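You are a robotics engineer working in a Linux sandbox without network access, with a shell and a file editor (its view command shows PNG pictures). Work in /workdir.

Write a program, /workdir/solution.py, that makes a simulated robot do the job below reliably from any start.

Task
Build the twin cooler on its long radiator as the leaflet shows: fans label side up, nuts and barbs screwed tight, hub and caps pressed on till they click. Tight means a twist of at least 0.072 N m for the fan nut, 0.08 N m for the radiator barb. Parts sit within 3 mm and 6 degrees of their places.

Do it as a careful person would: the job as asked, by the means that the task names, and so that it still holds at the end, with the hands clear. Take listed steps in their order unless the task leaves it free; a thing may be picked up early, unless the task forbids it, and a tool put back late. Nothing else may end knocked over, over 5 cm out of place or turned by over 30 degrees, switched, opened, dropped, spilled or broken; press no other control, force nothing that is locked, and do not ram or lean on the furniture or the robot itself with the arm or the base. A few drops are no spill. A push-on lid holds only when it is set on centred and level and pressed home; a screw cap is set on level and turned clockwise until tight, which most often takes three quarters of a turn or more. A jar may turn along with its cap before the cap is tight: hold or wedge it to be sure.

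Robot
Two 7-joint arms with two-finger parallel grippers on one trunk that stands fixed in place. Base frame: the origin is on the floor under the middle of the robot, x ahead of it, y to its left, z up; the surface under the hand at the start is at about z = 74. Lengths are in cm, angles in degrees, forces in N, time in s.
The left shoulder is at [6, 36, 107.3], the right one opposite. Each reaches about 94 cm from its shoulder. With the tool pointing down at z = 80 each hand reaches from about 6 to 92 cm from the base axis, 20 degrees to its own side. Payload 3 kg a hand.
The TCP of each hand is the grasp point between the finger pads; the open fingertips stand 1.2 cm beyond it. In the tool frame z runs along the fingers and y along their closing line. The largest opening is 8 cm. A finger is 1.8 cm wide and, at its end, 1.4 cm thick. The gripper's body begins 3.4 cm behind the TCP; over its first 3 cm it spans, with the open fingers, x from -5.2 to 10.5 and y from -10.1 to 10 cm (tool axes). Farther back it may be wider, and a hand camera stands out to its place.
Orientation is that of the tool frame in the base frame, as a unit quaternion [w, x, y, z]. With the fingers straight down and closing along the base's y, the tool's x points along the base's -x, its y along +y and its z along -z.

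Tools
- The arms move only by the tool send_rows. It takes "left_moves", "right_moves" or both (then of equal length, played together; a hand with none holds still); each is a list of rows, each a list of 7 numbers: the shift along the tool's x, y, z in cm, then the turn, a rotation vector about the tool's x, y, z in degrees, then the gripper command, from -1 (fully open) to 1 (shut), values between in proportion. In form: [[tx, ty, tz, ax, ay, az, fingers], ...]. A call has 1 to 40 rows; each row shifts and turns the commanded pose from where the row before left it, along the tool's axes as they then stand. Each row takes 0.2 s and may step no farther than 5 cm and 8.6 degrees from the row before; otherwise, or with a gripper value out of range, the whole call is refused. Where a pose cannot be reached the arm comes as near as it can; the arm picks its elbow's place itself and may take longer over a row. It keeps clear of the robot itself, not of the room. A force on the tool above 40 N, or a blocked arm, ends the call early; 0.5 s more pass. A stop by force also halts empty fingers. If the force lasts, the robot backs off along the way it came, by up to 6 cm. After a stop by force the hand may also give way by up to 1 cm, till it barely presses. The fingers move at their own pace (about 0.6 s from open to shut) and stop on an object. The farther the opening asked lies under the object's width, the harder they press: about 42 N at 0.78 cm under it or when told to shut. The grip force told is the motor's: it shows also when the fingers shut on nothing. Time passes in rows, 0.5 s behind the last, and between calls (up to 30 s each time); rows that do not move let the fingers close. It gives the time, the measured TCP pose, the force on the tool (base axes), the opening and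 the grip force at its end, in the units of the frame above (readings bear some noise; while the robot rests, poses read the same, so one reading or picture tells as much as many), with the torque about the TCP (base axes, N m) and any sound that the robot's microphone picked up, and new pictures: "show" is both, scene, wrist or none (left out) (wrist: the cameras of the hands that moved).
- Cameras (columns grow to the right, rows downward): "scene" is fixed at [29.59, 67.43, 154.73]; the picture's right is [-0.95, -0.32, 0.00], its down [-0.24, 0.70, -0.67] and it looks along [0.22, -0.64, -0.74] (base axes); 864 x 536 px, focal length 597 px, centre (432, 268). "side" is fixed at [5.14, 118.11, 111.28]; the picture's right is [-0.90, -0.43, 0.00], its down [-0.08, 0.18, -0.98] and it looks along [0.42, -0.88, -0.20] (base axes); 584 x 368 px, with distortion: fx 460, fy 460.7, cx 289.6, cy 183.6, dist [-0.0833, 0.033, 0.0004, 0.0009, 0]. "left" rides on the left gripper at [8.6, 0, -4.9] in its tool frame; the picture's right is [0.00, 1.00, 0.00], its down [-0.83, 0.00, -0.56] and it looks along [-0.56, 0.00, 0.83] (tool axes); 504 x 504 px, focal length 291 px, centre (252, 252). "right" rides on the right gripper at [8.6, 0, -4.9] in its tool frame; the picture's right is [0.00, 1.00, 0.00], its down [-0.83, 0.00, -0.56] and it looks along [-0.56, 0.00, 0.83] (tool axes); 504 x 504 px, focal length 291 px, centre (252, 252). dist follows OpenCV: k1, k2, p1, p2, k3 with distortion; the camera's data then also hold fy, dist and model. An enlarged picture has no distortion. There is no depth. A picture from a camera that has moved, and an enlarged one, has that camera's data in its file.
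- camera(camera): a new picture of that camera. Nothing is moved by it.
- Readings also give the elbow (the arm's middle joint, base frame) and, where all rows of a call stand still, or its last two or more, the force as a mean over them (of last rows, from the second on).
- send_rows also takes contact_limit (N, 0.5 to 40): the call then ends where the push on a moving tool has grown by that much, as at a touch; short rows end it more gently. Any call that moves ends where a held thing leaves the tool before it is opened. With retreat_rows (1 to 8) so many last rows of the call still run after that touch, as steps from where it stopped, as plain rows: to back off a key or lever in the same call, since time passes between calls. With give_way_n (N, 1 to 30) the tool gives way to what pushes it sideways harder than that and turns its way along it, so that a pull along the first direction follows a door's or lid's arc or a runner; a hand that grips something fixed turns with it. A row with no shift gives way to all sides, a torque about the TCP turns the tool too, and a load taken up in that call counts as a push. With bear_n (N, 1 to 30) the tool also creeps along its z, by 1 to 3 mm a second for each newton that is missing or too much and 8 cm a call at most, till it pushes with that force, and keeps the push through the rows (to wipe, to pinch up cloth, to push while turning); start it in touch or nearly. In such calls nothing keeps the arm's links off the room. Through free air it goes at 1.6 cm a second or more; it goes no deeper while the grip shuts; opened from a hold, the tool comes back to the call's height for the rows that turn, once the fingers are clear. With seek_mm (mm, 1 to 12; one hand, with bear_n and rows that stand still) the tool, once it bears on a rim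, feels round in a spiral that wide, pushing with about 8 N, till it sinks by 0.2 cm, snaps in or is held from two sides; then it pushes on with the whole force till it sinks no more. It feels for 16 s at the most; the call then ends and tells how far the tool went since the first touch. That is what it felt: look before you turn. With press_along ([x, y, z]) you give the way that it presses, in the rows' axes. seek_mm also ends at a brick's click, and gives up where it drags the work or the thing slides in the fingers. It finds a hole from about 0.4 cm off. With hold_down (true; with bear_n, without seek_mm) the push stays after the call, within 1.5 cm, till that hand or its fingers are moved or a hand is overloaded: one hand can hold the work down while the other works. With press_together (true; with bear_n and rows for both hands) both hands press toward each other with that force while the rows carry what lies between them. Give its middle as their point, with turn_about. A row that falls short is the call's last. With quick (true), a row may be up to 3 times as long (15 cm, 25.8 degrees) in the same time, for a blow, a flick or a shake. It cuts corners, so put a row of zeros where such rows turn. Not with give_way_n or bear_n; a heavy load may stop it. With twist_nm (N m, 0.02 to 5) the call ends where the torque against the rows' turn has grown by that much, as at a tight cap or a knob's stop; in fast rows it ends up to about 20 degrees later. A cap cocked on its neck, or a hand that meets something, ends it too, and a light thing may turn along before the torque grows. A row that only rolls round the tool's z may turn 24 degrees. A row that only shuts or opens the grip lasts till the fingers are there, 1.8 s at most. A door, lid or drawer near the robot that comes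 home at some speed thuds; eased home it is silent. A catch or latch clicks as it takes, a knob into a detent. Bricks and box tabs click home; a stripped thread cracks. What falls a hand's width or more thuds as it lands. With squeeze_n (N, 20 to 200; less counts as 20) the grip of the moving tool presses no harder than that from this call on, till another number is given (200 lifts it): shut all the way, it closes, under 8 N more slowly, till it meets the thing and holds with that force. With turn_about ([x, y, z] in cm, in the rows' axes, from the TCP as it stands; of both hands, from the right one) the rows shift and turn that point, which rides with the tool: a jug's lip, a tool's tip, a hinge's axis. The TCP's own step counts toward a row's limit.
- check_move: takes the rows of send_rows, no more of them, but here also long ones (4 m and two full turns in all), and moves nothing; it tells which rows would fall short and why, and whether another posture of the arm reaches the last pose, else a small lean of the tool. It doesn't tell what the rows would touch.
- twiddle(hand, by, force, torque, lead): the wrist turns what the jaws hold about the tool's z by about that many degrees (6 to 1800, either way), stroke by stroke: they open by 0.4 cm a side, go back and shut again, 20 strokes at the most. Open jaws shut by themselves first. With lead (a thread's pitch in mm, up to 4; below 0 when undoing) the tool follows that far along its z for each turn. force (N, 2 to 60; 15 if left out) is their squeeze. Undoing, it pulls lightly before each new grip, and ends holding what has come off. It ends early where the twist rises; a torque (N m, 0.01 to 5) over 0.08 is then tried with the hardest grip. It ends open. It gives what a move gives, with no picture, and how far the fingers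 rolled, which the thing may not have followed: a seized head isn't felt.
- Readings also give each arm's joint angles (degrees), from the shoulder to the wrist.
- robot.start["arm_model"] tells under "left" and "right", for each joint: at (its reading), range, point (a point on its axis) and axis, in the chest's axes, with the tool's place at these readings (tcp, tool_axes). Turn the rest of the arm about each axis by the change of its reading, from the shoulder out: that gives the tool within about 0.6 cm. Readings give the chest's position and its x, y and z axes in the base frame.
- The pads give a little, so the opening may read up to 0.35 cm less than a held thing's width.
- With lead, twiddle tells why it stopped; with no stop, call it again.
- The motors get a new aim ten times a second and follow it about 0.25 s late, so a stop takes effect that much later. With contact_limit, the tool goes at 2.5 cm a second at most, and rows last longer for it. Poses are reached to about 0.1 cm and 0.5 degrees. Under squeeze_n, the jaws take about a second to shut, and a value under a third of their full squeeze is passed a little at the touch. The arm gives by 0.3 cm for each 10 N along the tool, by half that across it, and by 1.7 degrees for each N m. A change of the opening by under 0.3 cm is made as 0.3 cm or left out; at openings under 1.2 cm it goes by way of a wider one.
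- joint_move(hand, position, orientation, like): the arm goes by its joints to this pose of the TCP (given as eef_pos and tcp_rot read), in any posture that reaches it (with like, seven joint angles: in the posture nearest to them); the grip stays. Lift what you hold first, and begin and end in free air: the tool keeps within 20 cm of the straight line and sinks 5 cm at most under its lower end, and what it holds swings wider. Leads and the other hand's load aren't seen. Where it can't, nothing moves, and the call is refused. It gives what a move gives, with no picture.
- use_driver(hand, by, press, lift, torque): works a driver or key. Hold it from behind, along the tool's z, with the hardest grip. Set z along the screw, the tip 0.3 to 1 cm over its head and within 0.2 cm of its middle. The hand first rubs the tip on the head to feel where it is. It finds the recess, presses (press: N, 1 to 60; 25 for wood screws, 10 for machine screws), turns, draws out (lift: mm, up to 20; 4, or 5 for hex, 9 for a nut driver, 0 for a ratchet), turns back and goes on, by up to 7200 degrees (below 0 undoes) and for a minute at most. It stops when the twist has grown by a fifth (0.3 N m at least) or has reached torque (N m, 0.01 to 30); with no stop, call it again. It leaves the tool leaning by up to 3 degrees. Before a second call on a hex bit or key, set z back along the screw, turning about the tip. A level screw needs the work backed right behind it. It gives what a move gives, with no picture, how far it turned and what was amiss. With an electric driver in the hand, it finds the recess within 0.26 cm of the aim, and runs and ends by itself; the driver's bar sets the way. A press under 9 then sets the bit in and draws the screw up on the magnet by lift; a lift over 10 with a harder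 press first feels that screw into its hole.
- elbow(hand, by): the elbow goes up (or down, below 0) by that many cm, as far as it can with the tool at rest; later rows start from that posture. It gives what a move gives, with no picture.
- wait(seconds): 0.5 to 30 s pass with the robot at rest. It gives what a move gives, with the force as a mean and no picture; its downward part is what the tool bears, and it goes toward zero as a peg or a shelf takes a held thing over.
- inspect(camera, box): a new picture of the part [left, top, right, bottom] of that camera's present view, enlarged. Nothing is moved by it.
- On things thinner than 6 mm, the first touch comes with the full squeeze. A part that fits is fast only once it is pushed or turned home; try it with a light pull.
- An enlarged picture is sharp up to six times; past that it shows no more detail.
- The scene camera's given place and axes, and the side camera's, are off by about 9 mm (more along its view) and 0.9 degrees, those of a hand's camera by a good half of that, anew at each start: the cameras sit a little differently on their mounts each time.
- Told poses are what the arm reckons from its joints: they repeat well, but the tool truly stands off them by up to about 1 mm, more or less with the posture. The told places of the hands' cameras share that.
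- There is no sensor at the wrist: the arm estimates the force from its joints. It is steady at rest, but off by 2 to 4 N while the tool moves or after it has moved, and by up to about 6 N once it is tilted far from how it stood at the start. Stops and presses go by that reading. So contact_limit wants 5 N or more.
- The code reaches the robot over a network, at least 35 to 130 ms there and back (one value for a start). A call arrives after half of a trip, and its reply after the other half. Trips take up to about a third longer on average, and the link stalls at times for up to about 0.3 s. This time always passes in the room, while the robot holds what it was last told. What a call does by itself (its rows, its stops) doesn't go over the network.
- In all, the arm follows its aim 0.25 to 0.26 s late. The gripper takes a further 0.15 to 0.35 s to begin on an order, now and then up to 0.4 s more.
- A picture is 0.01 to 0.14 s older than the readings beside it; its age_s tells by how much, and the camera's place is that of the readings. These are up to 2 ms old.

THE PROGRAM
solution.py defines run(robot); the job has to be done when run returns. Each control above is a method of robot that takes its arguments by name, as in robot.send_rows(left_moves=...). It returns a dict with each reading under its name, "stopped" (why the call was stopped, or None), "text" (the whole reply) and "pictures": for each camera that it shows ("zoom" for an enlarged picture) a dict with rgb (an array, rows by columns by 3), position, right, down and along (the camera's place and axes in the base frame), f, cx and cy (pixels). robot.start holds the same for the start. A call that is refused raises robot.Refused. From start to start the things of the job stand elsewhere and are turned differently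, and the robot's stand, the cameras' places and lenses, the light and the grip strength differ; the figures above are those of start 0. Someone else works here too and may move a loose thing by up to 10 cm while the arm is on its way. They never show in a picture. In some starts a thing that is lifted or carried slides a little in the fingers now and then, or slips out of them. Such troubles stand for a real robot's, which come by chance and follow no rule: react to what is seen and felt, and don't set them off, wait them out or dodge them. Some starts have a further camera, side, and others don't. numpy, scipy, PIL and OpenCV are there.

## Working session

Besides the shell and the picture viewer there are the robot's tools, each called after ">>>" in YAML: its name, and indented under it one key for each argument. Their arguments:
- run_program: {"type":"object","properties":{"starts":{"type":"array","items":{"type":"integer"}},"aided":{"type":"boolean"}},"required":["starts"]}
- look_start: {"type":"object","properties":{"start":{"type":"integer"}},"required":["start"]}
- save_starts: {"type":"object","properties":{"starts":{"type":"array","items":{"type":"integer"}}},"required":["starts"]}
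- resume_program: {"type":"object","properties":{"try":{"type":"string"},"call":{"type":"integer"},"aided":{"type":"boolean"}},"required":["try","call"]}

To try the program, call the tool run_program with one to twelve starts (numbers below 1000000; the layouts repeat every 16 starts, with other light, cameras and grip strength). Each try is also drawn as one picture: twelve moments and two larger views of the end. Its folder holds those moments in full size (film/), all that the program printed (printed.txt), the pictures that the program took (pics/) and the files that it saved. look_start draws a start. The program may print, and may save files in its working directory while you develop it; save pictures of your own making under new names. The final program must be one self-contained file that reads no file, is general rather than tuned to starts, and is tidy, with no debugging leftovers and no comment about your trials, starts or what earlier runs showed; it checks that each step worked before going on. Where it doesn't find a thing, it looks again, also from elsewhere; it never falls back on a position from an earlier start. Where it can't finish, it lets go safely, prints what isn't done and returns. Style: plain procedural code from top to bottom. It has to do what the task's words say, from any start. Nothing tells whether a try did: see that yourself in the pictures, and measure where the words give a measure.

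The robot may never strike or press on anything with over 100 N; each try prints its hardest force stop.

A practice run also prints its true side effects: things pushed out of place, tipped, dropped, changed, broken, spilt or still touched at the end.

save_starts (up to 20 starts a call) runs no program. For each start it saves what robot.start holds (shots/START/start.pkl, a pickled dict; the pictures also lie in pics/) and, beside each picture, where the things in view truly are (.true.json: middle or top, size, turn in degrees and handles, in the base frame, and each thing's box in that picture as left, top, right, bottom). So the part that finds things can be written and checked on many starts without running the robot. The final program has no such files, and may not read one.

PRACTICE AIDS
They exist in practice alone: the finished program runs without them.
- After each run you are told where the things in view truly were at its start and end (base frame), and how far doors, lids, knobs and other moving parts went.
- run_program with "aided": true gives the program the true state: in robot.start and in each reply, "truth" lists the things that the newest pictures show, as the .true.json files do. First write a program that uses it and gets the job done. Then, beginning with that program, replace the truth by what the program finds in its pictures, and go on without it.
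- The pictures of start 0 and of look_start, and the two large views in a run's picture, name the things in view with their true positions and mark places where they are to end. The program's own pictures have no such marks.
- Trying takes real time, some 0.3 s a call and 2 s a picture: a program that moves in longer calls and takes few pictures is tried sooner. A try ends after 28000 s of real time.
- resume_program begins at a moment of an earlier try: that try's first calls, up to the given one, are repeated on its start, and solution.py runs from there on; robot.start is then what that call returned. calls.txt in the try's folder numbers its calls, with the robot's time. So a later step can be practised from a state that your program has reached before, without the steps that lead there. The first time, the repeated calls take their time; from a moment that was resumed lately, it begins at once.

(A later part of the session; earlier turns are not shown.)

```bash
cd /workdir; cat src/c_fit.py src/d_parts.py
```

```text
# ---------------------------------------------------------------- fitting a shape to the edges in pictures

def solid(points, sign=0, paint=0):
    """A convex piece. sign: which way the picture's value steps outward over its outline, None for no outline.

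    Pieces of the same paint show no edge against each other."""
    hull = ConvexHull(points)
    return Record(points=hull.points[hull.vertices], planes=np.unique(hull.equations.round(4), axis=0),
                  sign=sign, paint=paint)


def hoop(radius, z, at=(0, 0), count=32):
    angles = np.linspace(0, 2 * np.pi, count, endpoint=False)
    return np.column_stack([at[0] + radius * np.cos(angles), at[1] + radius * np.sin(angles), np.full(count, z)])


def barrel(profile, at=(0, 0), count=32, **looks):
    """A turned piece from (radius, height) pairs."""
    return solid(np.vstack([hoop(radius, z, at, count) for radius, z in profile]), **looks)


def corners(xs, ys, zs):
    return np.array([(x, y, z) for x in xs for y in ys for z in zs], float)


def block(xs, ys, zs, rounding=0.0, **looks):
    """A box with all its edges rounded."""
    inner = [(low + rounding, high - rounding) for low, high in (xs, ys, zs)]
    bulges = unit(corners(*[(-1, 0, 1)] * 3)) * rounding
    return solid((corners(*inner)[:, None] + bulges).reshape(-1, 3), **looks)


def line_mark(start, end, across, sign=0):
    """A straight edge on a surface; the picture's value steps by sign toward across."""
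    return Record(points=np.array([start, end], float), across=np.array([across, across], float), sign=sign, girth=0)


def ring_mark(radius, z, at=(0, 0), sign=0):
    points = hoop(radius, z, at, 72)
    points = np.vstack([points, points[:1]])
    return Record(points=points, across=unit(points - [*at, z]), sign=sign, girth=0)


def wire(mark, girth):
    """The two sides of a round wire that runs along a mark."""
    return [Record(points=mark.points, across=side * mark.across, sign=0, girth=girth) for side in (1, -1)]


def shape(solids, marks=(), tone="light"):
    points = np.vstack([item.points for item in [*solids, *marks]])
    return Record(solids=solids, marks=marks, tone=tone, points=points, middle=(points.min(0) + points.max(0)) / 2)


def toned(view, tone):
    """The picture as one value a pixel, and the level against which a step in it counts."""
    tones = vars(view).setdefault("tones", {})
    if tone not in tones:
        red, green, blue = cv2.split(cv2.GaussianBlur(view.rgb.astype(np.float32), (0, 0), 0.9))
        light = (red + green + blue) / 3
        value = {"light": light, "red": red - 1.12 * green, "yellow": red - 1.3 * blue}[tone]
        tones[tone] = value, cv2.GaussianBlur(light, (0, 0), 3) + 15
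    return tones[tone]


def sample(image, pixels):
    pixels = pixels.astype(np.float32)
    grid = pixels.reshape(len(pixels), -1, 2)
    return cv2.remap(image, grid, None, cv2.INTER_LINEAR, borderMode=cv2.BORDER_REPLICATE).reshape(pixels.shape[:-1])


def first_hits(piece, eye, points):
    """How far along the sight lines to the points (1 at the point) they enter a piece."""
    gaps = piece.planes[:, :3] @ eye + piece.planes[:, 3]
    rates = (points - eye) @ piece.planes[:, :3].T
    reach = -gaps / np.where(np.abs(rates) < 1e-9, 1e-9, rates)
    enter = np.where(rates < 0, reach, 0).max(1)
    return np.where(enter < np.where(rates >= 0, reach, np.inf).min(1), enter, np.inf)


def spaced(view, frame, points, spacing):
    """Evenly spaced spots on a line through points: segment numbers and shares of the segments."""
    pixels, depths = project(view, carry(frame, points))
    spans = np.where(np.minimum(depths[1:], depths[:-1]) > 1, length(np.diff(pixels, axis=0)), 0)
    ends = np.cumsum(spans)
    count = min(int(ends[-1] / spacing + 0.5), 400)
    along = (np.arange(count) + 0.5) * ends[-1] / max(count, 1)
    which = np.searchsorted(ends, along)
    share = 1 - (ends[which] - along) / np.maximum(spans[which], 1e-9)
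    share = share * depths[which] / (share * depths[which] + (1 - share) * depths[which + 1])
    spots = points[which] + share[:, None] * (points[which + 1] - points[which])
    return spots, which, unit(pixels[which + 1] - pixels[which]) @ np.array([[0, -1], [1, 0]])


def outline(view, form, frame, screens=(), spacing=5.0):
    """The visible edges of a shape at a pose: points, pixels, normals and signs. screens: (pieces, pose) in the way."""
    camera = camera_of(view)
    spots, normals, signs, owners = [np.zeros((0, 3))], [np.zeros((0, 2))], [], []
    for number, piece in enumerate(form.solids):
        if piece.sign is not None:
            pixels, depths = project(view, carry(frame, piece.points))
            ahead = np.flatnonzero(depths > 1)
            if len(ahead) > 3:
                order = ahead[cv2.convexHull(pixels[ahead].astype(np.float32), returnPoints=False)[:, 0]]
                found, _, outward = spaced(view, frame, piece.points[np.append(order, order[0])], spacing)
                spots.append(found)
                normals.append(outward)
                signs += [piece.sign] * len(found)
                owners += [number] * len(found)
    for mark in form.marks:
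        found, which, across = spaced(view, frame, mark.points, spacing)
        step = project(view, carry(frame, found + 0.05 * mark.across[which]))[0] - project(view, carry(frame, found))[0]
        normals.append(across * np.where((across * step).sum(1) < 0, -1, 1)[:, None])
        spots.append(found + mark.girth * normals[-1] @ camera[:3, :2].T @ frame[:3, :3])
        signs += [mark.sign] * len(found)
        owners += [-1] * len(found)
    points, normals, signs, owners = carry(frame, np.vstack(spots)), np.vstack(normals), np.array(signs), np.array(owners)
    pixels, depths = project(view, points)
    keep = ((pixels > 4) & (pixels < view.rgb.shape[0] - 5)).all(1)
    beside = points + (normals @ camera[:3, :2].T) * (np.where(owners < 0, 0, 2.5) * depths / view.f)[:, None]
    paints = np.array([piece.paint for piece in form.solids] + [-1])
    for group, (pieces, place) in enumerate([(form.solids, frame), *screens]):
        back = inverse(place)
        eye, local = carry(back, camera[:3, 3]), carry(back, beside)
        for number, piece in enumerate(pieces):
            box = project(view, carry(place, piece.points))[0]
            near = np.flatnonzero(keep & ((pixels > box.min(0) - 3) & (pixels < box.max(0) + 3)).all(1)
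                                  & ((owners != number) | (group > 0)))
            if len(near):
                blends = (paints[owners[near]] == piece.paint) & (group == 0)
                keep[near] = first_hits(piece, eye, local[near]) >= np.where(blends, 1e9, 1 - 0.15 / depths[near])
    return Record(points=points[keep], pixels=pixels[keep], normals=normals[keep], signs=signs[keep],
                  depths=depths[keep], owners=owners[keep])


def firmness(steps):
    """Maps a relative step in the picture to 0..1, so that strong clutter does not outvote a faint edge."""
    steps = np.maximum(steps - 0.004, 0)
    return steps / (steps + 0.02)


def edges_near(view, tone, edge, reach):
    """For each point of an outline: the offsets of the best steps along its normal, and their firmness."""
    value, level = toned(view, tone)
    offsets = np.arange(-reach - 2, reach + 3)
    along = edge.normals @ np.array([[0, 1], [-1, 0]])
    spots = (edge.pixels[:, None, None] + offsets[:, None, None] * edge.normals[:, None, None]
             + np.array([-2, 0, 2])[:, None] * along[:, None, None])
    profile = sample(value, spots).mean(2)
    steps = (profile[:, 2:] - profile[:, :-2]) / 2
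    steps = np.where(edge.signs[:, None] == 0, np.abs(steps), steps * edge.signs[:, None])
    before, here, after = steps[:, :-2], steps[:, 1:-1], steps[:, 2:]
    strength = np.where((here >= before) & (here > after), here / sample(level, spots[:, 2:-2, 1]), 0)
    shift = np.clip(0.5 * (before - after) / np.minimum(before - 2 * here + after, -1e-6), -1, 1)
    best = np.argsort(-strength, axis=1)[:, :5]
    strength = np.take_along_axis(strength, best, 1)
    weights = firmness(strength) * np.sqrt(np.maximum(strength, 0) / np.maximum(strength[:, :1], 1e-6))
    return np.take_along_axis(offsets[2:-2] + shift, best, 1), weights


def refine(views, form, frame, spread, reach=0.3, screens=lambda view: (), prior=None):
    """Moves a pose till the shape's edges lie on those of the views. Returns it with a score from 0 to 1.

    spread: how far the pose may be from the prior along and about the base axes.
    form is a shape, or a function that gives the shape for a view."""
    prior = frame if prior is None else prior
    stiffness = 1 / np.square(np.multiply(spread, [1, 1, 1] + [np.pi / 180] * 3))
    for width in (reach, reach / 2.5, reach / 6, 0):
        rows, offsets, weights, scales, shares = [], [], [], [], []
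        for view in views:
            seen = form(view) if callable(form) else form
            edge = outline(view, seen, frame, screens(view))
            if len(edge.points) < 8:
                continue
            scale = view.f / edge.depths
            found = edges_near(view, seen.tone, edge, int(np.clip(width * np.median(scale), 4, 60)))
            inward = -(edge.normals * (edge.pixels - view.centre)).sum(1) / view.f
            pull = (np.column_stack([edge.normals, inward]) * scale[:, None]) @ camera_of(view)[:3, :3].T
            rows.append(np.hstack([pull, np.cross(edge.points - frame[:3, 3], pull)]))
            offsets.append(found[0])
            weights.append(found[1])
            scales.append(scale)
            shares.append(np.full(len(scale), min(1, 60 / len(scale))))
        if not rows:
            return frame, 0.0
        rows, offsets, weights, scales, shares = (np.concatenate(v) for v in (rows, offsets, weights, scales, shares))
        drift = np.r_[frame[:3, 3] - prior[:3, 3], np.radians(turn_of(frame @ inverse(prior)))]
        change = np.zeros(6)
        for narrowing in (0.7, 0.7, 0.55, 0.45, 0.35, 0.3, 0.25):
            blur = np.maximum(width * narrowing * scales, 0.6 + 0.006 * scales)[:, None]
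            match = weights * np.exp(-0.5 * np.square((offsets - (rows @ change)[:, None]) / blur))
            trust = match / (match.sum(1, keepdims=True) + 0.15) * (shares / np.square(0.3 + 0.25 * blur[:, 0]))[:, None]
            change = np.linalg.solve((rows.T * trust.sum(1)) @ rows + np.diag(stiffness),
                                     rows.T @ (trust * offsets).sum(1) - stiffness * drift)
        frame = pose(frame[:3, 3] + change[:3], np.degrees(change[3:])) @ pose(-frame[:3, 3]) @ frame
    return frame, float(np.average(match.max(1), weights=shares))


def search(view, form, frames, reach, screens=(), grain=0.06, level=True):
    """Slides each pose's outline over the picture; returns (score, pose) pairs, the best first.

    The poses shift level, or else across the line of sight. grain is the finest detail that counts."""
    depth = project(view, carry(frames[0], form.middle))[1]
    shrink = min(1.0, depth / view.f / grain)
    value, base = (cv2.resize(image, None, fx=shrink, fy=shrink, interpolation=cv2.INTER_AREA)
                   for image in toned(view, form.tone))
    value = cv2.GaussianBlur(value, (0, 0), 0.8)
    radius = int(reach * view.f / depth * shrink) + 1
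    down, right = (np.pad(steps / base, radius + 1) for steps in np.gradient(value))
    shifts = np.arange(-radius, radius + 1)
    results = []
    for frame in frames:
        edge = outline(view, form, frame, screens, spacing=2.5 / shrink)
        if len(edge.points) < 8:
            continue
        every = slice(None, None, len(edge.points) // 250 + 1)
        u, v = np.round((edge.pixels[every] + 0.5) * shrink + radius + 0.5).astype(int).T[:, :, None, None]
        nu, nv = edge.normals[every].astype(np.float32).T[:, :, None, None]
        du, dv = right[v + shifts[:, None], u + shifts], down[v + shifts[:, None], u + shifts]
        steps, signs = du * nu + dv * nv, edge.signs[every][:, None, None]
        steps = np.where(signs == 0, np.abs(steps), steps * signs) - np.abs(du * nv - dv * nu)
        scores = firmness(0.5 * steps).mean(0)
        row, column = np.unravel_index(scores.argmax(), scores.shape)
        middle = edge.points.mean(0)
        pixel, distance = project(view, middle)
        pixel = pixel + np.array([shifts[column], shifts[row]]) / shrink
        there = on_level(view, pixel, middle[2]) if level else camera_of(view)[:3, 3] + ray(view, pixel) * distance
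        results.append((float(scores.max()), pose(there - middle) @ frame))
    return sorted(results, key=lambda result: -result[0])


# ---------------------------------------------------------------- the parts, each with its origin under its middle

HOLES = [(x, y) for x in (-5.25, 5.25) for y in (-5.25, 5.25)]
OUTER_STUDS = [(x, y) for x in (-11.25, 11.25) for y in (-5.25, 5.25)]
INNER_STUDS = [(x, y) for x in (-0.75, 0.75) for y in (-5.25, 5.25)]
PORTS = [(14.4, y) for y in (-2.6, 2.6)]
PINS = [(-13.5, y) for y in (-2.7, 2.7)]
STUD_TOP, PORT_TOP, PIN_TOP = 7.33, 3.67, 3.8
DIAGONALS = (45, 135, 225, 315)


def radiator_shape(tubes):
    solids = [block(xs, (-6, 6), (0.04, 3), 0.39, sign=1) for xs in ((12.2, 15.8), (-14.6, -12.2))]
    solids += [block((-12.2, 12.2), ys, (0, 2.98), 0.05, sign=1) for ys in ((4.7, 6), (-6, -4.7))]
    solids += [block((-12.2, 12.2), (-5, 5), (0.3, 2.6), sign=None)]
    for paint, at in enumerate(OUTER_STUDS + INNER_STUDS, 1):
        solids += [barrel([(0.175, 3), (0.175, 6.5)], at, 16, paint=paint),
                   barrel([(0.2, 6.5), (0.2, 7.23), (0.1, STUD_TOP)], at, 16, paint=paint)]
    solids += [barrel([(1.03, 3), (1.03, PORT_TOP)], at, paint=9) for at in PORTS]
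    solids += [barrel([(0.175, 3), (0.175, 3.65), (0.09, PIN_TOP)], at, 16, paint=10) for at in PINS]
    sides = [(0.09 + 0.94 * tube + 0.104 * side, side) for tube in range(-4, 5) for side in (-1, 1) if tubes]
    return shape(solids, [line_mark((-11.8, y, 2.81), (11.8, y, 2.81), (0, side, 0), -1) for y, side in sides])


def plate(height):
    return solid(np.vstack([hoop(0.73, z, np.sign(at) * 5.215) for at in HOLES for z in (0, height)]))


def spoke(angle, inner, outer, z, aside=0.0, sign=0):
    across = heading(angle + 90) * (1 if aside >= 0 else -1)
    return line_mark(*[heading(angle) * radius + across * abs(aside) + UP * z for radius in (inner, outer)], across, sign)


def shroud_shape():
    return shape([plate(1.0)], [ring_mark(0.25, 1.0, at, 1) for at in HOLES] + [ring_mark(5.7, 1.0)])


def fan_shape():
    rings = ((5.685, 2.5, 1), (1.995, 2.45, -1), (1.487, 2.545, 1), (1.117, 2.545, -1), (0.92, 2.545, 1))
    return shape([plate(2.5)], [ring_mark(0.21, 2.5, at, 1) for at in HOLES]
                 + [ring_mark(radius, z, sign=sign) for radius, z, sign in rings]
                 + [spoke(angle, 2.3, 5.3, 2.49, aside, -1) for angle in DIAGONALS for aside in (-0.2, 0.2)])


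def guard_shape():
    marks = [side for radius in (2.2, 3.055, 3.91, 4.765, 5.615) for side in wire(ring_mark(radius, 0.4), 0.082)]
    marks += [side for angle in DIAGONALS for side in wire(spoke(angle, 1.5, 6.7, 0.21), 0.07)]
    return shape([barrel([(1.39, 0.2), (1.39, 1.35), (1.25, 1.5)], sign=1)]
                 + [barrel([(0.57, 0), (0.57, 0.15)], at, paint=1) for at in HOLES],
                 marks + [ring_mark(0.26, 0.15, at) for at in HOLES])


def barb_shape():
    return shape([barrel([(0.65, 0), (0.65, 0.45)], paint=1),
                  barrel([(0.95, 0.45), (1.0, 0.5), (1.0, 1.48), (0.95, 1.53)], paint=2),
                  barrel([(0.6, 1.53), (0.6, 1.95)], paint=3),
                  barrel([(0.675, 1.95), (0.6, 2.35)], paint=3),
                  barrel([(0.675, 2.35), (0.56, 2.85)], paint=3)], [ring_mark(0.45, 2.85, sign=1)])


def hub_shape():
    return shape([block((-0.79, 0.79), (-2.19, 2.19), (0, 1.98), 0.1, sign=-1)]
                 + [barrel([(0.59, 0), (0.59, 0.38)], (0, y), sign=-1) for y in (-2.7, 2.7)], tone="yellow")


def nut_shape():
    return shape([barrel([(0.59, 0), (0.59, 0.5)], sign=1),
                  barrel([(0.85, 0.5), (0.9, 0.55), (0.9, 1.55), (0.85, 1.6)], sign=1)], [ring_mark(0.27, 1.6, sign=1)])


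def cap_shape():
    return shape([barrel([(0.555, 0), (0.595, 0.04), (0.595, 1.3), (0.39, 1.5)], sign=-1)], tone="red")


def part_kind(name, form, count, height, radius, period, more=(), cover=None, **measures):
    """radius: half its width, as it lies on its side. period: the turn after which it looks the same, 0 if round.

    more: pieces that take up room but hide nothing. cover: the pieces that hide things, if not its own.
    span: its width where it is gripped, and waist: the height of that place. foot: how far above its base the
    finger tips stay when it is fitted, and heel: when it is stood up. face: the height of its holes' upper rims.
    least: the score from which a fit counts as a sighting."""
    bulk = [*form.solids, *more]
    return Record(name=name, form=form, count=count, height=height, radius=radius, period=period, bulk=bulk,
                  hull=solid(np.vstack([piece.points for piece in bulk])).points, cover=cover or form.solids, **measures)


def shroud_walls():
    """The shroud's ring as twelve convex pieces."""
    walls = []
    for first in range(0, 360, 30):
        rays = np.array([heading(first + turn) for turn in (0, 15, 30)])
        rim = np.vstack([5.65 * rays[::2], 6.0 * rays / np.abs(rays).max(1, keepdims=True)])
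        walls.append(solid(np.vstack([rim, rim + UP])))
    return walls


RADIATOR = part_kind("radiator", radiator_shape(tubes=False), 1, 3.0, 6.0, 360)
TUBED_RADIATOR = radiator_shape(tubes=True)
BARB = part_kind("barb", barb_shape(), 2, 2.85, 1.0, 0, span=2.0, waist=1.0, foot=0.55, heel=0.35, least=0.25)
HUB = part_kind("hub", hub_shape(), 1, 2.0, 0.8, 180, span=1.6, waist=1.2, foot=0.5, heel=0.55, least=0.4)
SHROUD = part_kind("shroud", shroud_shape(), 2, 1.0, 6.0, 90, cover=shroud_walls(), span=0.25, foot=0.15, face=1.0,
                   least=0.4)
FAN = part_kind("fan", fan_shape(), 2, 2.5, 6.0, 90, span=4.0, foot=1.5, face=2.5, least=0.4)
GUARD = part_kind("guard", guard_shape(), 2, 1.5, 6.0, 90, [barrel([(5.7, 0.3), (5.7, 0.49)])], span=2.8, foot=0.62,
                  face=0.15, least=0.3)
NUT = part_kind("nut", nut_shape(), 4, 1.6, 0.9, 0, span=1.8, waist=1.05, foot=0.6, heel=0.3, least=0.4)
CAP = part_kind("cap", cap_shape(), 4, 1.5, 0.6, 0, span=1.2, waist=0.7, foot=0.58, heel=0.25, least=0.4)

PAD_EDGES = (((0.682, 0.1, 1.169), (0.692, 0.88, 1.18), (0, 0, 1)),
             ((0.867, 0.94, 0.85), (0.875, 0.936, -0.42), (0, 1, 0)),
             ((0.75, 0.798, -0.526), (-0.8, 0.796, -0.528), (0, 1, 0)),
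             ((-0.896, 0.1, -0.468), (-0.908, 0.72, -0.479), (-1, 0, 0)))


def pads_shape(view):
    """The dark pads' edges in the tool's axes, from the camera's drawn place."""
    marks = []
    for mirror in np.array([(1, 1, 1), (1, -1, 1)]):
        for *ends, across in PAD_EDGES:
            ends = (np.array(ends) + [0, view.opening / 2, 0]) * mirror - DRAWN_MOUNT[:3, 3]
            marks.append(line_mark(*ends, across * mirror, 1))
    return shape([], marks)


def finger_pieces(width):
    """The pads and fingers in the tool frame."""
    pieces = []
    for side in (-1, 1):
        def section(half, inner, outer, z):
            return corners((-half, half), (side * (width / 2 + inner), side * (width / 2 + outer)), (z,))
        pieces.append(solid(np.vstack([section(0.93, -0.03, 1.45, -0.53), section(0.93, -0.03, 1.45, 1.0),
                                       section(0.75, -0.03, 1.45, 1.22)]), sign=None))
        pieces.append(solid(np.vstack([section(0.95, 0.75, 1.6, -0.5), section(1.1, 1.6, 2.7, -2.3)]), sign=None))
        pieces.append(solid(np.vstack([section(1.1, 1.4, 2.7, -2.3), section(1.15, -0.1, 2.7, -4.0)]), sign=None))
    return pieces
```

```bash
cd /workdir; cat src/e_room.py src/g_look.py src/h_handle.py
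```

```text
# ---------------------------------------------------------------- reach and clearance

CELL = 0.2
GRID_ORIGIN, GRID_SIZE = np.array([-20.0, -110.0]), (750, 1000)


def skin(piece, spacing):
    """Points spread over the surface of a convex piece."""
    points = [piece.points]
    for a, b, c in piece.points[ConvexHull(piece.points).simplices]:
        count = int(max(length(np.array([a - b, b - c, c - a]))) / spacing) + 1
        u, v = np.nonzero(np.tri(count + 1)[::-1])
        points.append(a + np.outer(u, b - a) / count + np.outer(v, c - a) / count)
    points = np.vstack(points)
    return points[np.unique(np.round(points / (0.7 * spacing)), axis=0, return_index=True)[1]]


FINGER_POINTS = np.vstack([skin(piece, 0.3) for piece in finger_pieces(0.2)])
BODY_POINTS = np.vstack([skin(piece, 1.0) for piece in (
    solid(np.vstack([corners((-2.0, 2.0), (-10.2, 10.2), (-3.4,)), corners((-2.9, 2.9), (-10.3, 10.3), (-6, -11))])),
    block((-5.2, -2.5), (-4, 4), (-8.2, -4.4)),
    solid([(x, y, z) for x, z in ((9.4, -4.8), (10.7, -6.8), (7.3, -6.2), (8.6, -8.5), (2, -11), (2, -8)) for y in (-2.3, 2.3)]),
    block((-3.5, 3.5), (-9, 9), (-16, -11)),
    barrel([(4.5, -10.7), (5.0, -16), (5.5, -26)], count=16))])
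BALL = unit(corners(*[(-1, -0.4, 0.4, 1)] * 3))


def arm_chain(hand, angles):
    """For rows of joint angles: the joints' points and axes, and the tool's rotation and point."""
    model = job.arms[hand].model
    turn, shift, points, axes = Rotation.identity(len(angles)), np.zeros((len(angles), 3)), [], []
    for point, axis, change in zip(model.point, model.axis, np.radians(angles - model.at).T):
        points.append(turn.apply(point) + shift)
        axes.append(turn.apply(unit(axis)))
        joint = Rotation.from_rotvec(axes[-1] * change[:, None])
        turn, shift = joint * turn, joint.apply(shift - points[-1]) + points[-1]
    return (np.stack(points, 1) + job.chest, np.stack(axes, 1),
            turn * Rotation.from_matrix(model.tool_axes.T), turn.apply(model.tcp) + shift + job.chest)


def middle_yaw(hand, point):
    """The yaw at which the last joint is in the middle of its range."""
    shoulder = job.arms[hand].model.point[0] + job.chest
    return bearing((np.asarray(point)[..., :2] - shoulder[:2]).T) + (-45 if hand == "left" else 45)


def unwound(hand, stance):
    stance = np.array(stance, float)
    middle = middle_yaw(hand, stance)
    stance[..., 3] = middle + wrap(stance[..., 3] - middle)
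    return stance


def postures(hand, stances):
    """How awkward the stances are with the elbow up (infinite if out of reach), and the joints' points."""
    model, side = job.arms[hand].model, -1 if hand == "left" else 1
    goals, swing = tool_pose(stances), middle_yaw(hand, stances) - 45 * side
    angles = np.tile([0.0, 10, 0, 110, 0, 60, 0], (len(stances), 1))
    angles[:, 0], angles[:, 6] = side * swing, side * (swing - stances[:, 3])
    low, high = (model.range + [7, -7]).T
    low[2:4], high[2:4] = (0, 42), (0, 172.5)
    for _ in range(12):
        points, axes, turn, tcp = arm_chain(hand, angles)
        miss = np.hstack([(goals[:, :3, 3] - tcp) / 30, (Rotation.from_matrix(goals[:, :3, :3]) * turn.inv()).as_rotvec()])
        rates = np.concatenate([np.cross(axes, tcp[:, None] - points) / 30, axes], 2) * (high > low)[:, None]
        change = np.linalg.solve(rates @ rates.transpose(0, 2, 1) + 0.003 * np.eye(7), rates @ miss[..., None])[..., 0]
        angles = np.clip(angles + np.clip(np.degrees(change), -30, 30), low, high)
    strain = np.maximum(0, 1 - np.minimum(angles - low, high - angles) / 25)[:, [1, 3, 4, 5, 6]].sum(1)
    strain += np.maximum(0, 1 - np.abs(angles[:, 5]) / 25) + np.abs(angles[:, 4]) / 120
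    return np.where(length(miss) < 0.004, strain, np.inf), points


def place_of(part):
    return job.radiator @ part.seat if part.seat is not None else part.frame


def cells(points):
    index = np.round((points[..., :2] - GRID_ORIGIN) / CELL).astype(int)
    return np.clip(index[..., 0], 0, GRID_SIZE[0] - 1), np.clip(index[..., 1], 0, GRID_SIZE[1] - 1)


def pile(heights, piece, frame):
    """Raises a height map to the top of a convex piece."""
    points = carry(frame, piece.points)
    rows, columns = cells(points)
    mask = np.zeros((np.ptp(rows) + 1, np.ptp(columns) + 1), np.uint8)
    cv2.fillConvexPoly(mask, cv2.convexHull(np.column_stack([columns - columns.min(), rows - rows.min()]).astype(np.int32)), 1)
    index = np.argwhere(mask) + [rows.min(), columns.min()]
    planes = piece.planes @ inverse(frame)
    planes = planes[planes[:, 2] > 0.2]
    tops = -((index * CELL + GRID_ORIGIN) @ planes[:, :2].T + planes[:, 3]) / planes[:, 2]
    heights[tuple(index.T)] = np.maximum(heights[tuple(index.T)], tops.min(1, initial=points[:, 2].max()))


def widened(heights, by):
    size = 2 * round(by / CELL) + 1
    return cv2.dilate(heights, cv2.getStructuringElement(cv2.MORPH_ELLIPSE, (size, size)))


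def ground(but=None):
    """The heights of all that is known to stand on the table, as they are and with two margins round them."""
    heights = np.full(GRID_SIZE, TABLE, np.float32)
    things = [(RADIATOR.bulk, job.radiator)] + [(part.kind.bulk, place_of(part)) for part in job.parts
                                               if part is not but and place_of(part) is not None]
    for pieces, frame in things + job.fixtures:
        for piece in pieces:
            pile(heights, piece, frame)
    return Record(bare=heights, near=widened(heights, 0.2), wide=widened(heights, 0.8))


def headroom(heights, frames, points):
    """For each pose, the least height of its points over a height map."""
    points = points @ frames[:, :3, :3].transpose(0, 2, 1) + frames[:, None, :3, 3]
    return (points[..., 2] - heights[cells(points)]).min(1)


def spread_fingers(width):
    return FINGER_POINTS + np.outer(np.sign(FINGER_POINTS[:, 1]), (0, width / 2 - 0.1, 0))


def strain(hand, stances, width, floor, gap=0.02, load=None):
    """How awkward each stance is; infinite where it is out of reach or the arm would touch something.

    gap: the least height of the fingers, and of the load (points in the tool frame), over what is under them."""
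    stances = np.asarray(stances, float)
    costs = np.full(len(stances), np.inf)
    for first in range(0, len(stances), 100):
        frames = tool_pose(stances[first:first + 100])
        free = headroom(floor.wide, frames, BODY_POINTS) > 0.35
        free &= headroom(floor.near, frames, spread_fingers(width)) > gap
        if load is not None:
            free &= headroom(floor.wide, frames, load) > gap
        chosen = first + np.flatnonzero(free)
        if len(chosen):
            awkward, joints = postures(hand, stances[chosen])
            links = joints[:, 4, None] + np.array([0, 0.25, 0.5, 1])[:, None] * (joints[:, 3] - joints[:, 4])[:, None]
            links = (links[:, :, None] + 7 * BALL).reshape(len(chosen), -1, 3)
            costs[chosen] = np.where((links[..., 2] > floor.wide[cells(links)]).all(1), awkward, np.inf)
    return costs


def load_of(hand):
    part = job.arms[hand].held
    return None if part is None else carry(part.grip, part.kind.hull)


def will_reach(hand, stances):
    arm, way = job.arms[hand], []
    for stance in stances:
        way += between(way[-1] if way else arm.stance, stance, 12, 20)
    text = call("check_move", **{hand + "_moves": rows_through(arm.command, way[:40], arm.fingers)})["text"]
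    return "would fall short" not in text


def routes(hand, goal):
    """Ways from the hand's stance to another, the plainest first."""
    start = job.arms[hand].stance
    yield [goal]
    for height in (86, 90, 96, 104, 112):
        over_start, over_goal = (raised(stance, max(0, height - stance[2])) for stance in (start, goal))
        yield [over_start, over_goal, goal]
        for x in (48, 36):
            pivot = np.array([x, np.clip((start[1] + goal[1]) / 2, -30, 30), height, 0, 0, 0])
            yield [over_start, pivot + start * [0, 0, 0, 1, 0.5, 0], pivot + goal * [0, 0, 0, 1, 0.5, 0], over_goal, goal]


def travel(hand, goal, width=None):
    """Takes the hand through free air to a stance, once the other one is out of the way."""
    for other in HANDS:
        if other != hand and not job.arms[other].parked:
            park(other)
    job.arms[hand].parked = False
    go_round(hand, goal, width)


def go_round(hand, goal, width):
    arm, floor = job.arms[hand], ground()
    for route in routes(hand, goal):
        way = np.array([stance for start, end in zip([arm.stance] + route, route) for stance in between(start, end, 1.5, 5)])
        rising = np.cumprod(length((way - arm.stance)[:, [0, 1, 3, 4, 5]]) < 0.01) * (way[:, 2] >= arm.stance[2])
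        costs = strain(hand, way[rising == 0], max(opening(hand), width or 0), floor, 0.6, load_of(hand))
        if np.isfinite(costs).all() and will_reach(hand, route):
            if not move(hand, *route, width=width)["arrived"]:
                move(hand, raised(arm.stance, 3), contact_limit=10)
                raise Setback(f"the {hand} hand was stopped on its way")
            return
    raise Setback(f"there is no free way for the {hand} hand")


def park(hand):
    go_round(hand, np.array([26, 44 if hand == "left" else -36, 110, 0, 0, 0.0]), None)
    job.arms[hand].parked = True


# ---------------------------------------------------------------- measuring from near by

def calibrate(hand):
    """Finds how the hand's camera sits, from the finger pads in its pictures."""
    views = []
    for width, spans in ((8, ((-5, -4), (4, 5))), (1.6, ((-1.6, 1.6),))):
        set_fingers(hand, width)
        views += [] if views else [look(hand)]
        views += [zoom(hand, carry(tool_now(hand), corners((-0.9, 0.9), ys, (-0.6, 1.2))), 1.0) for ys in spans]
    for view in views:
        view.tool = np.eye(4)
    job.arms[hand].mount, at, fits = DRAWN_MOUNT, DRAWN_MOUNT[:3, 3], []
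    starts = [pose(at * share) for share in np.arange(0.86, 1.15, 0.02)]
    for _, frame in search(views[0], pads_shape(views[0]), starts, 2.2, grain=0.05, level=False)[:5]:
        for some, reach in ((views[:1], 0.2), (views, 0.15)):
            frame, score = refine(some, pads_shape, frame, [0.5] * 3 + [0.4] * 3, reach, prior=pose(at))
        fits.append((score, frame))
    score, frame = best_of(fits)
    job.arms[hand].mount = pose(at) @ inverse(frame) @ DRAWN_MOUNT
    return score > 0.7


def best_of(fits):
    return max(fits, key=lambda fit: fit[0], default=(0.0, None))


def fingers_in(view):
    return [(finger_pieces(view.opening), view.tool)]


def things_in(view, but=None):
    """All that may hide something in a view."""
    screens = fingers_in(view) + ([] if but is RADIATOR else [(RADIATOR.form.solids[:5], job.radiator)])
    for part in job.parts:
        frame = view.tool @ part.grip if part is view.held else place_of(part)
        if part is not but and frame is not None and length(frame[:3, 3] - view.tool[:3, 3]) < 40:
            screens.append((part.kind.cover, frame))
    return screens


def resting(kind, x, y):
    """The ways in which a part can lie with its middle over a point of the table."""
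    upright = [flat(x, y, TABLE, yaw) for yaw in np.arange(0, kind.period or 1, 3 if kind.period == 90 else 10)]
    if kind.period == 90:
        return upright
    over = [frame @ pose((0, 0, kind.height), (0, 180, 0)) for frame in upright]
    return upright + over + [flat(x, y, TABLE + kind.radius, yaw) @ pose(turn=(0, 90, 0)) @ pose((0, 0, -kind.height / 2))
                             for yaw in range(0, 360, 10)]


def middle_of(kind, frame):
    return carry(frame, (0, 0, kind.height / 2))


def cheapest(stances, costs):
    return stances[np.argmin(costs)] if np.isfinite(costs).any() else None


def viewpoint(hand, point, distance, avoid=None):
    """A stance from which the camera has a free view of a point, and its cost. avoid: a camera place to keep off."""
    floor, middle = ground(), middle_yaw(hand, point)
    ways = np.array([(distance * far, middle + yaw, tilt) for far in (1, 1.3, 1.7) for yaw in range(-150, 151, 30)
                     for tilt in (34, 20, 5, -10)])
    stances = np.array([aimed(hand, point, *way) for way in ways])
    eyes = (tool_pose(stances) @ job.arms[hand].mount)[:, :3, 3]
    sight = point + np.linspace(2.5, ways[:, 0], 30)[..., None] * unit(eyes - point)
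    costs = strain(hand, stances, 8, floor, 1.5) + 3 * (sight[..., 2] < floor.bare[cells(sight)]).any(0)
    costs += 2 * (ways[:, 0] / distance - 1) + (34 - ways[:, 2]) / 40 + np.abs(ways[:, 1] - job.arms[hand].stance[3]) / 300
    if avoid is not None:
        costs += 4 * np.maximum(0, 1 - length(unit(eyes - point) - unit(avoid - point)) / 0.5)
    return cheapest(stances, costs), costs.min()


def zoom_on(hand, part, margin=1.5):
    return zoom(hand, carry(place_of(part), part.kind.hull), margin)


def fit_loose(views, part, frame, reach=0.15, slack=1.0):
    spread = [0.3, 0.3, 0.3 * slack, 0.2 + 8 * slack, 0.2 + 8 * slack, 5]
    spread[3:5] = [min(spread[3], 1.0)] * 2 if part.kind.period == 90 and slack < 1 else spread[3:5]
    return refine(views, part.kind.form, frame, spread, reach, lambda view: things_in(view, part))


def study(hand, part):
    """Looks at a loose part from above. Returns the view, or None if the part is not there."""
    kind, middle = part.kind, middle_of(part.kind, part.frame)
    stance, _ = viewpoint(hand, middle, 21 if kind.period == 90 else 16)
    if stance is None:
        raise Setback(f"the {kind.name} cannot be looked at")
    travel(hand, stance, 8)
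    view = zoom_on(hand, part, 2.5)
    guesses = search(view, kind.form, resting(kind, *middle[:2]) + [part.frame], 2.0, things_in(view, part), 0.05)
    score, frame = best_of(fit_loose([view], part, frame, slack=0.1)[::-1] for _, frame in guesses[:6])
    trace("study", kind.name, score, guesses[0][0], view=view, form=kind.form, frame=frame)
    if score < kind.least:
        return None
    part.frame = frame
    return view


def close_views(hand, part):
    """Enlarged pictures of a held part."""
    frame = tool_now(hand) @ part.grip
    if part.kind.period != 90:
        return [zoom(hand, carry(frame, part.kind.hull), 0.5)]
    views = [look(hand)]
    for at in HOLES:
        point = carry(frame, (*at, part.kind.face))
        if (np.abs(project(views[0], point)[0] - views[0].centre) < views[0].centre + 10).all():
            views.append(zoom(hand, [point], 1.6))
    return views


def feel_grip(hand, spread=0.04):
    """Measures how the held part sits in the fingers. Returns how far it has slid."""
    part = job.arms[hand].held
    views = close_views(hand, part)
    before = views[0].tool @ part.grip
    tilt = 0.5 if part.kind.period == 90 else 2
    frame, score = refine(views, part.kind.form, before, [spread] * 3 + [tilt] * 3, 0.2, fingers_in)
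    part.grip = inverse(views[0].tool) @ frame
    slid = length(carry(frame, part.kind.hull) - carry(before, part.kind.hull)).max()
    trace("grip", part.kind.name, score, six(inverse(before) @ frame), lean(frame), view=views[0], form=part.kind.form, frame=frame)
    return slid


def measure_radiator(hand, spots):
    """Refits the radiator from where the hand stands, with enlarged pictures round some spots on it."""
    views = [look(hand)] + [zoom(hand, [carry(job.radiator, spot)], 2.2) for spot in spots]
    frame, score = refine(views, TUBED_RADIATOR, job.radiator, [0.1, 0.1, 0.03, 0.05, 0.05, 0.3], 0.15,
                          lambda view: things_in(view, RADIATOR))
    trace("radiator", score, six(inverse(job.radiator) @ frame), view=views[-1], form=TUBED_RADIATOR, frame=frame, but=RADIATOR)
    job.radiator = frame
    return score


# ---------------------------------------------------------------- taking and setting down

PAD_OUTLINE = np.array([(x * side, 0, z) for x, z in ((0.9, -0.5), (0.9, 1.0), (0.72, 1.2)) for side in (-1, 1)])
STEEP_TILTS = (47, -31)


def grip_choice(stance, width, cost, use):
    """use: "fit" if the part can be fitted from this grip, "turn" if stood up, "shift" if only moved."""
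    return Record(stance=np.array(stance, float), width=width, cost=cost, use=use)


def pinch(point, yaw, tilt, lowest, roll=0.0):
    """The stance that has the pads' middle over a point and their lowest corner at a height."""
    frame = tool_pose((0, 0, 0, yaw, tilt, roll))
    x, y, _ = point - carry(frame, (0, 0, 0.4))
    return np.array([x, y, lowest - carry(frame, PAD_OUTLINE)[:, 2].min(), yaw, tilt, roll])


def standing_grips(kind, frame):
    """Grips on a part that stands upright."""
    yaw, choices = bearing(frame[:3, 0]), []
    if kind is SHROUD:
        spots = [(carry(frame, heading(side) * 5.83), yaw + side + flip, 2.2) for side in range(0, 360, 90) for flip in (90, 270)]
    else:
        turns = {"fan": range(0, 360, 90), "guard": DIAGONALS, "hub": (90, 270)}.get(kind.name, range(0, 360, 15))
        spots = [(frame[:3, 3], yaw + turn, kind.span + 1.0) for turn in turns]
    for point, turn, width in spots:
        for tilt in (0, 12, -12, 24, -24, 36):
            stance = pinch(point, turn, tilt, frame[2, 3] + kind.foot)
            choices.append(grip_choice(stance, width, abs(tilt) / 20, "shift" if tilt else "fit"))
    return choices


def lying_grips(kind, frame):
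    """Grips on a small part that lies on its side or stands on its head."""
    axis, choices = frame[:3, 2], []
    floor = carry(frame, kind.hull)[:, 2].min() if lean(frame) > 150 else carry(frame, (0, 0, kind.waist))[2] - kind.radius
    if kind is HUB:
        sides, span = [frame[:3, 1], -frame[:3, 1]], 4.4
    else:
        sides = [heading(bearing(axis) + turn) for turn in (range(0, 360, 30) if lean(frame) > 150 else (90, 270))]
        span = kind.span
    for side in sides:
        yaw, roll = bearing(side) - 90, np.degrees(np.arcsin(side[2]))
        for tilt in STEEP_TILTS + (41, -25):
            for gap in (0.1, 0.3):
                stance = pinch(middle_of(kind, frame), yaw, tilt, floor + gap, roll)
                tool = tool_pose(stance)
                if lean(frame) > 150 or tool[:3, 2] @ axis < -0.2:
                    rest = (carry(tool, PAD_OUTLINE) - frame[:3, 3]) @ axis
                    stance[:3] += (kind.heel - rest.min()) * axis * (lean(frame) < 150)
                    choices.append(grip_choice(stance, span + 1.2, gap + 0.5 * (tilt not in STEEP_TILTS), "turn"))
    for turn in (0, 90, 180, 270):
        across = span if turn % 180 == 0 else kind.height
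        point = carry(frame, (0, 0, kind.waist if turn % 180 == 0 else kind.height / 2))
        for skew in (0, -10, 10, -20, 20):
            for tilt in (0, 15, -15, 30, -30, 45):
                for gap in (0.1, 0.3):
                    stance = pinch(point, bearing(sides[0]) - 90 + turn + skew, tilt, floor + gap + (0.4 if kind is HUB and turn % 180 else 0) * 0)
                    cost = abs(tilt) / 30 + abs(skew) / 8 + gap + 0.7 * (turn % 180 > 0)
                    choices.append(grip_choice(stance, across + 1.2 + abs(skew) / 20, cost, "shift"))
    return choices


def grips(hand, kind, frame, floor, uses):
    """The grips of some uses that are in reach and clear, the best first."""
    choices = standing_grips(kind, frame) if lean(frame) < 25 else lying_grips(kind, frame)
    choices = [choice for choice in choices if choice.use in uses]
    for width in {choice.width for choice in choices}:
        some = [choice for choice in choices if choice.width == width]
        stances = unwound(hand, [choice.stance for choice in some])
        costs = strain(hand, stances, width, floor)
        for choice, stance, cost in zip(some, stances, costs):
            choice.stance, choice.cost = stance, choice.cost + cost
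    return sorted((choice for choice in choices if np.isfinite(choice.cost)), key=lambda choice: choice.cost)


def take(hand, part, first_view, choice):
    """Grips a part that was just studied, and lifts it."""
    arm = job.arms[hand]
    travel(hand, raised(choice.stance, part.kind.height + 2.2), choice.width + 0.6)
    view = look(hand) if part.kind.period == 90 else zoom_on(hand, part)
    frame, _ = fit_loose([first_view, view], part, part.frame, 0.3, 0.1 if part.kind.period == 90 else 1)
    score = refine([view], part.kind.form, frame, [0.03] * 3 + [0.3] * 3, 0.08, lambda view: things_in(view, part))[1]
    trace("hover", score, six(frame) - six(part.frame), lean(frame), view=view, form=part.kind.form, frame=frame)
    part.frame = frame
    again = grips(hand, part.kind, frame, ground(part), [choice.use])
    choice = min(again, key=lambda other: length((other.stance - choice.stance) * [1, 1, 1, 0.1, 0.1, 0]) + 0.2 * other.cost)
    move(hand, raised(choice.stance, part.kind.height), width=choice.width)
    reply = move(hand, choice.stance, contact_limit=7)
    trace("down", reply["stopped"], tool_now(hand)[:3, 3] - choice.stance[:3])
    reply = set_fingers(hand, 0)
    part.grip, part.frame, arm.held = inverse(look(hand).tool) @ frame, None, part
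    trace("shut", opening(hand), reply[hand + "_gripper_force"], reply[hand + "_ft_force"])
    move(hand, raised(arm.stance, 3))
    feel_grip(hand, 0.1)


def let_go(hand, width):
    arm = job.arms[hand]
    part = arm.held
    part.frame, arm.held = tool_now(hand) @ part.grip, None
    set_fingers(hand, width)
    move(hand, raised(arm.stance, part.kind.height + 2.5))


def lower_onto_table(hand, stance):
    """Sets the held part down under a stance."""
    part = job.arms[hand].held
    travel(hand, raised(stance, 2.5))
    feel_grip(hand, 0.1)
    stance = raised(stance, TABLE + 0.03 - carry(tool_pose(stance) @ part.grip, part.kind.hull)[:, 2].min())
    move(hand, raised(stance, 0.6))
    reply = move(hand, stance, contact_limit=5)
    trace("set", reply["stopped"], reply[hand + "_ft_force"], lean(tool_now(hand) @ part.grip))
    let_go(hand, opening(hand) + 1.2)
```

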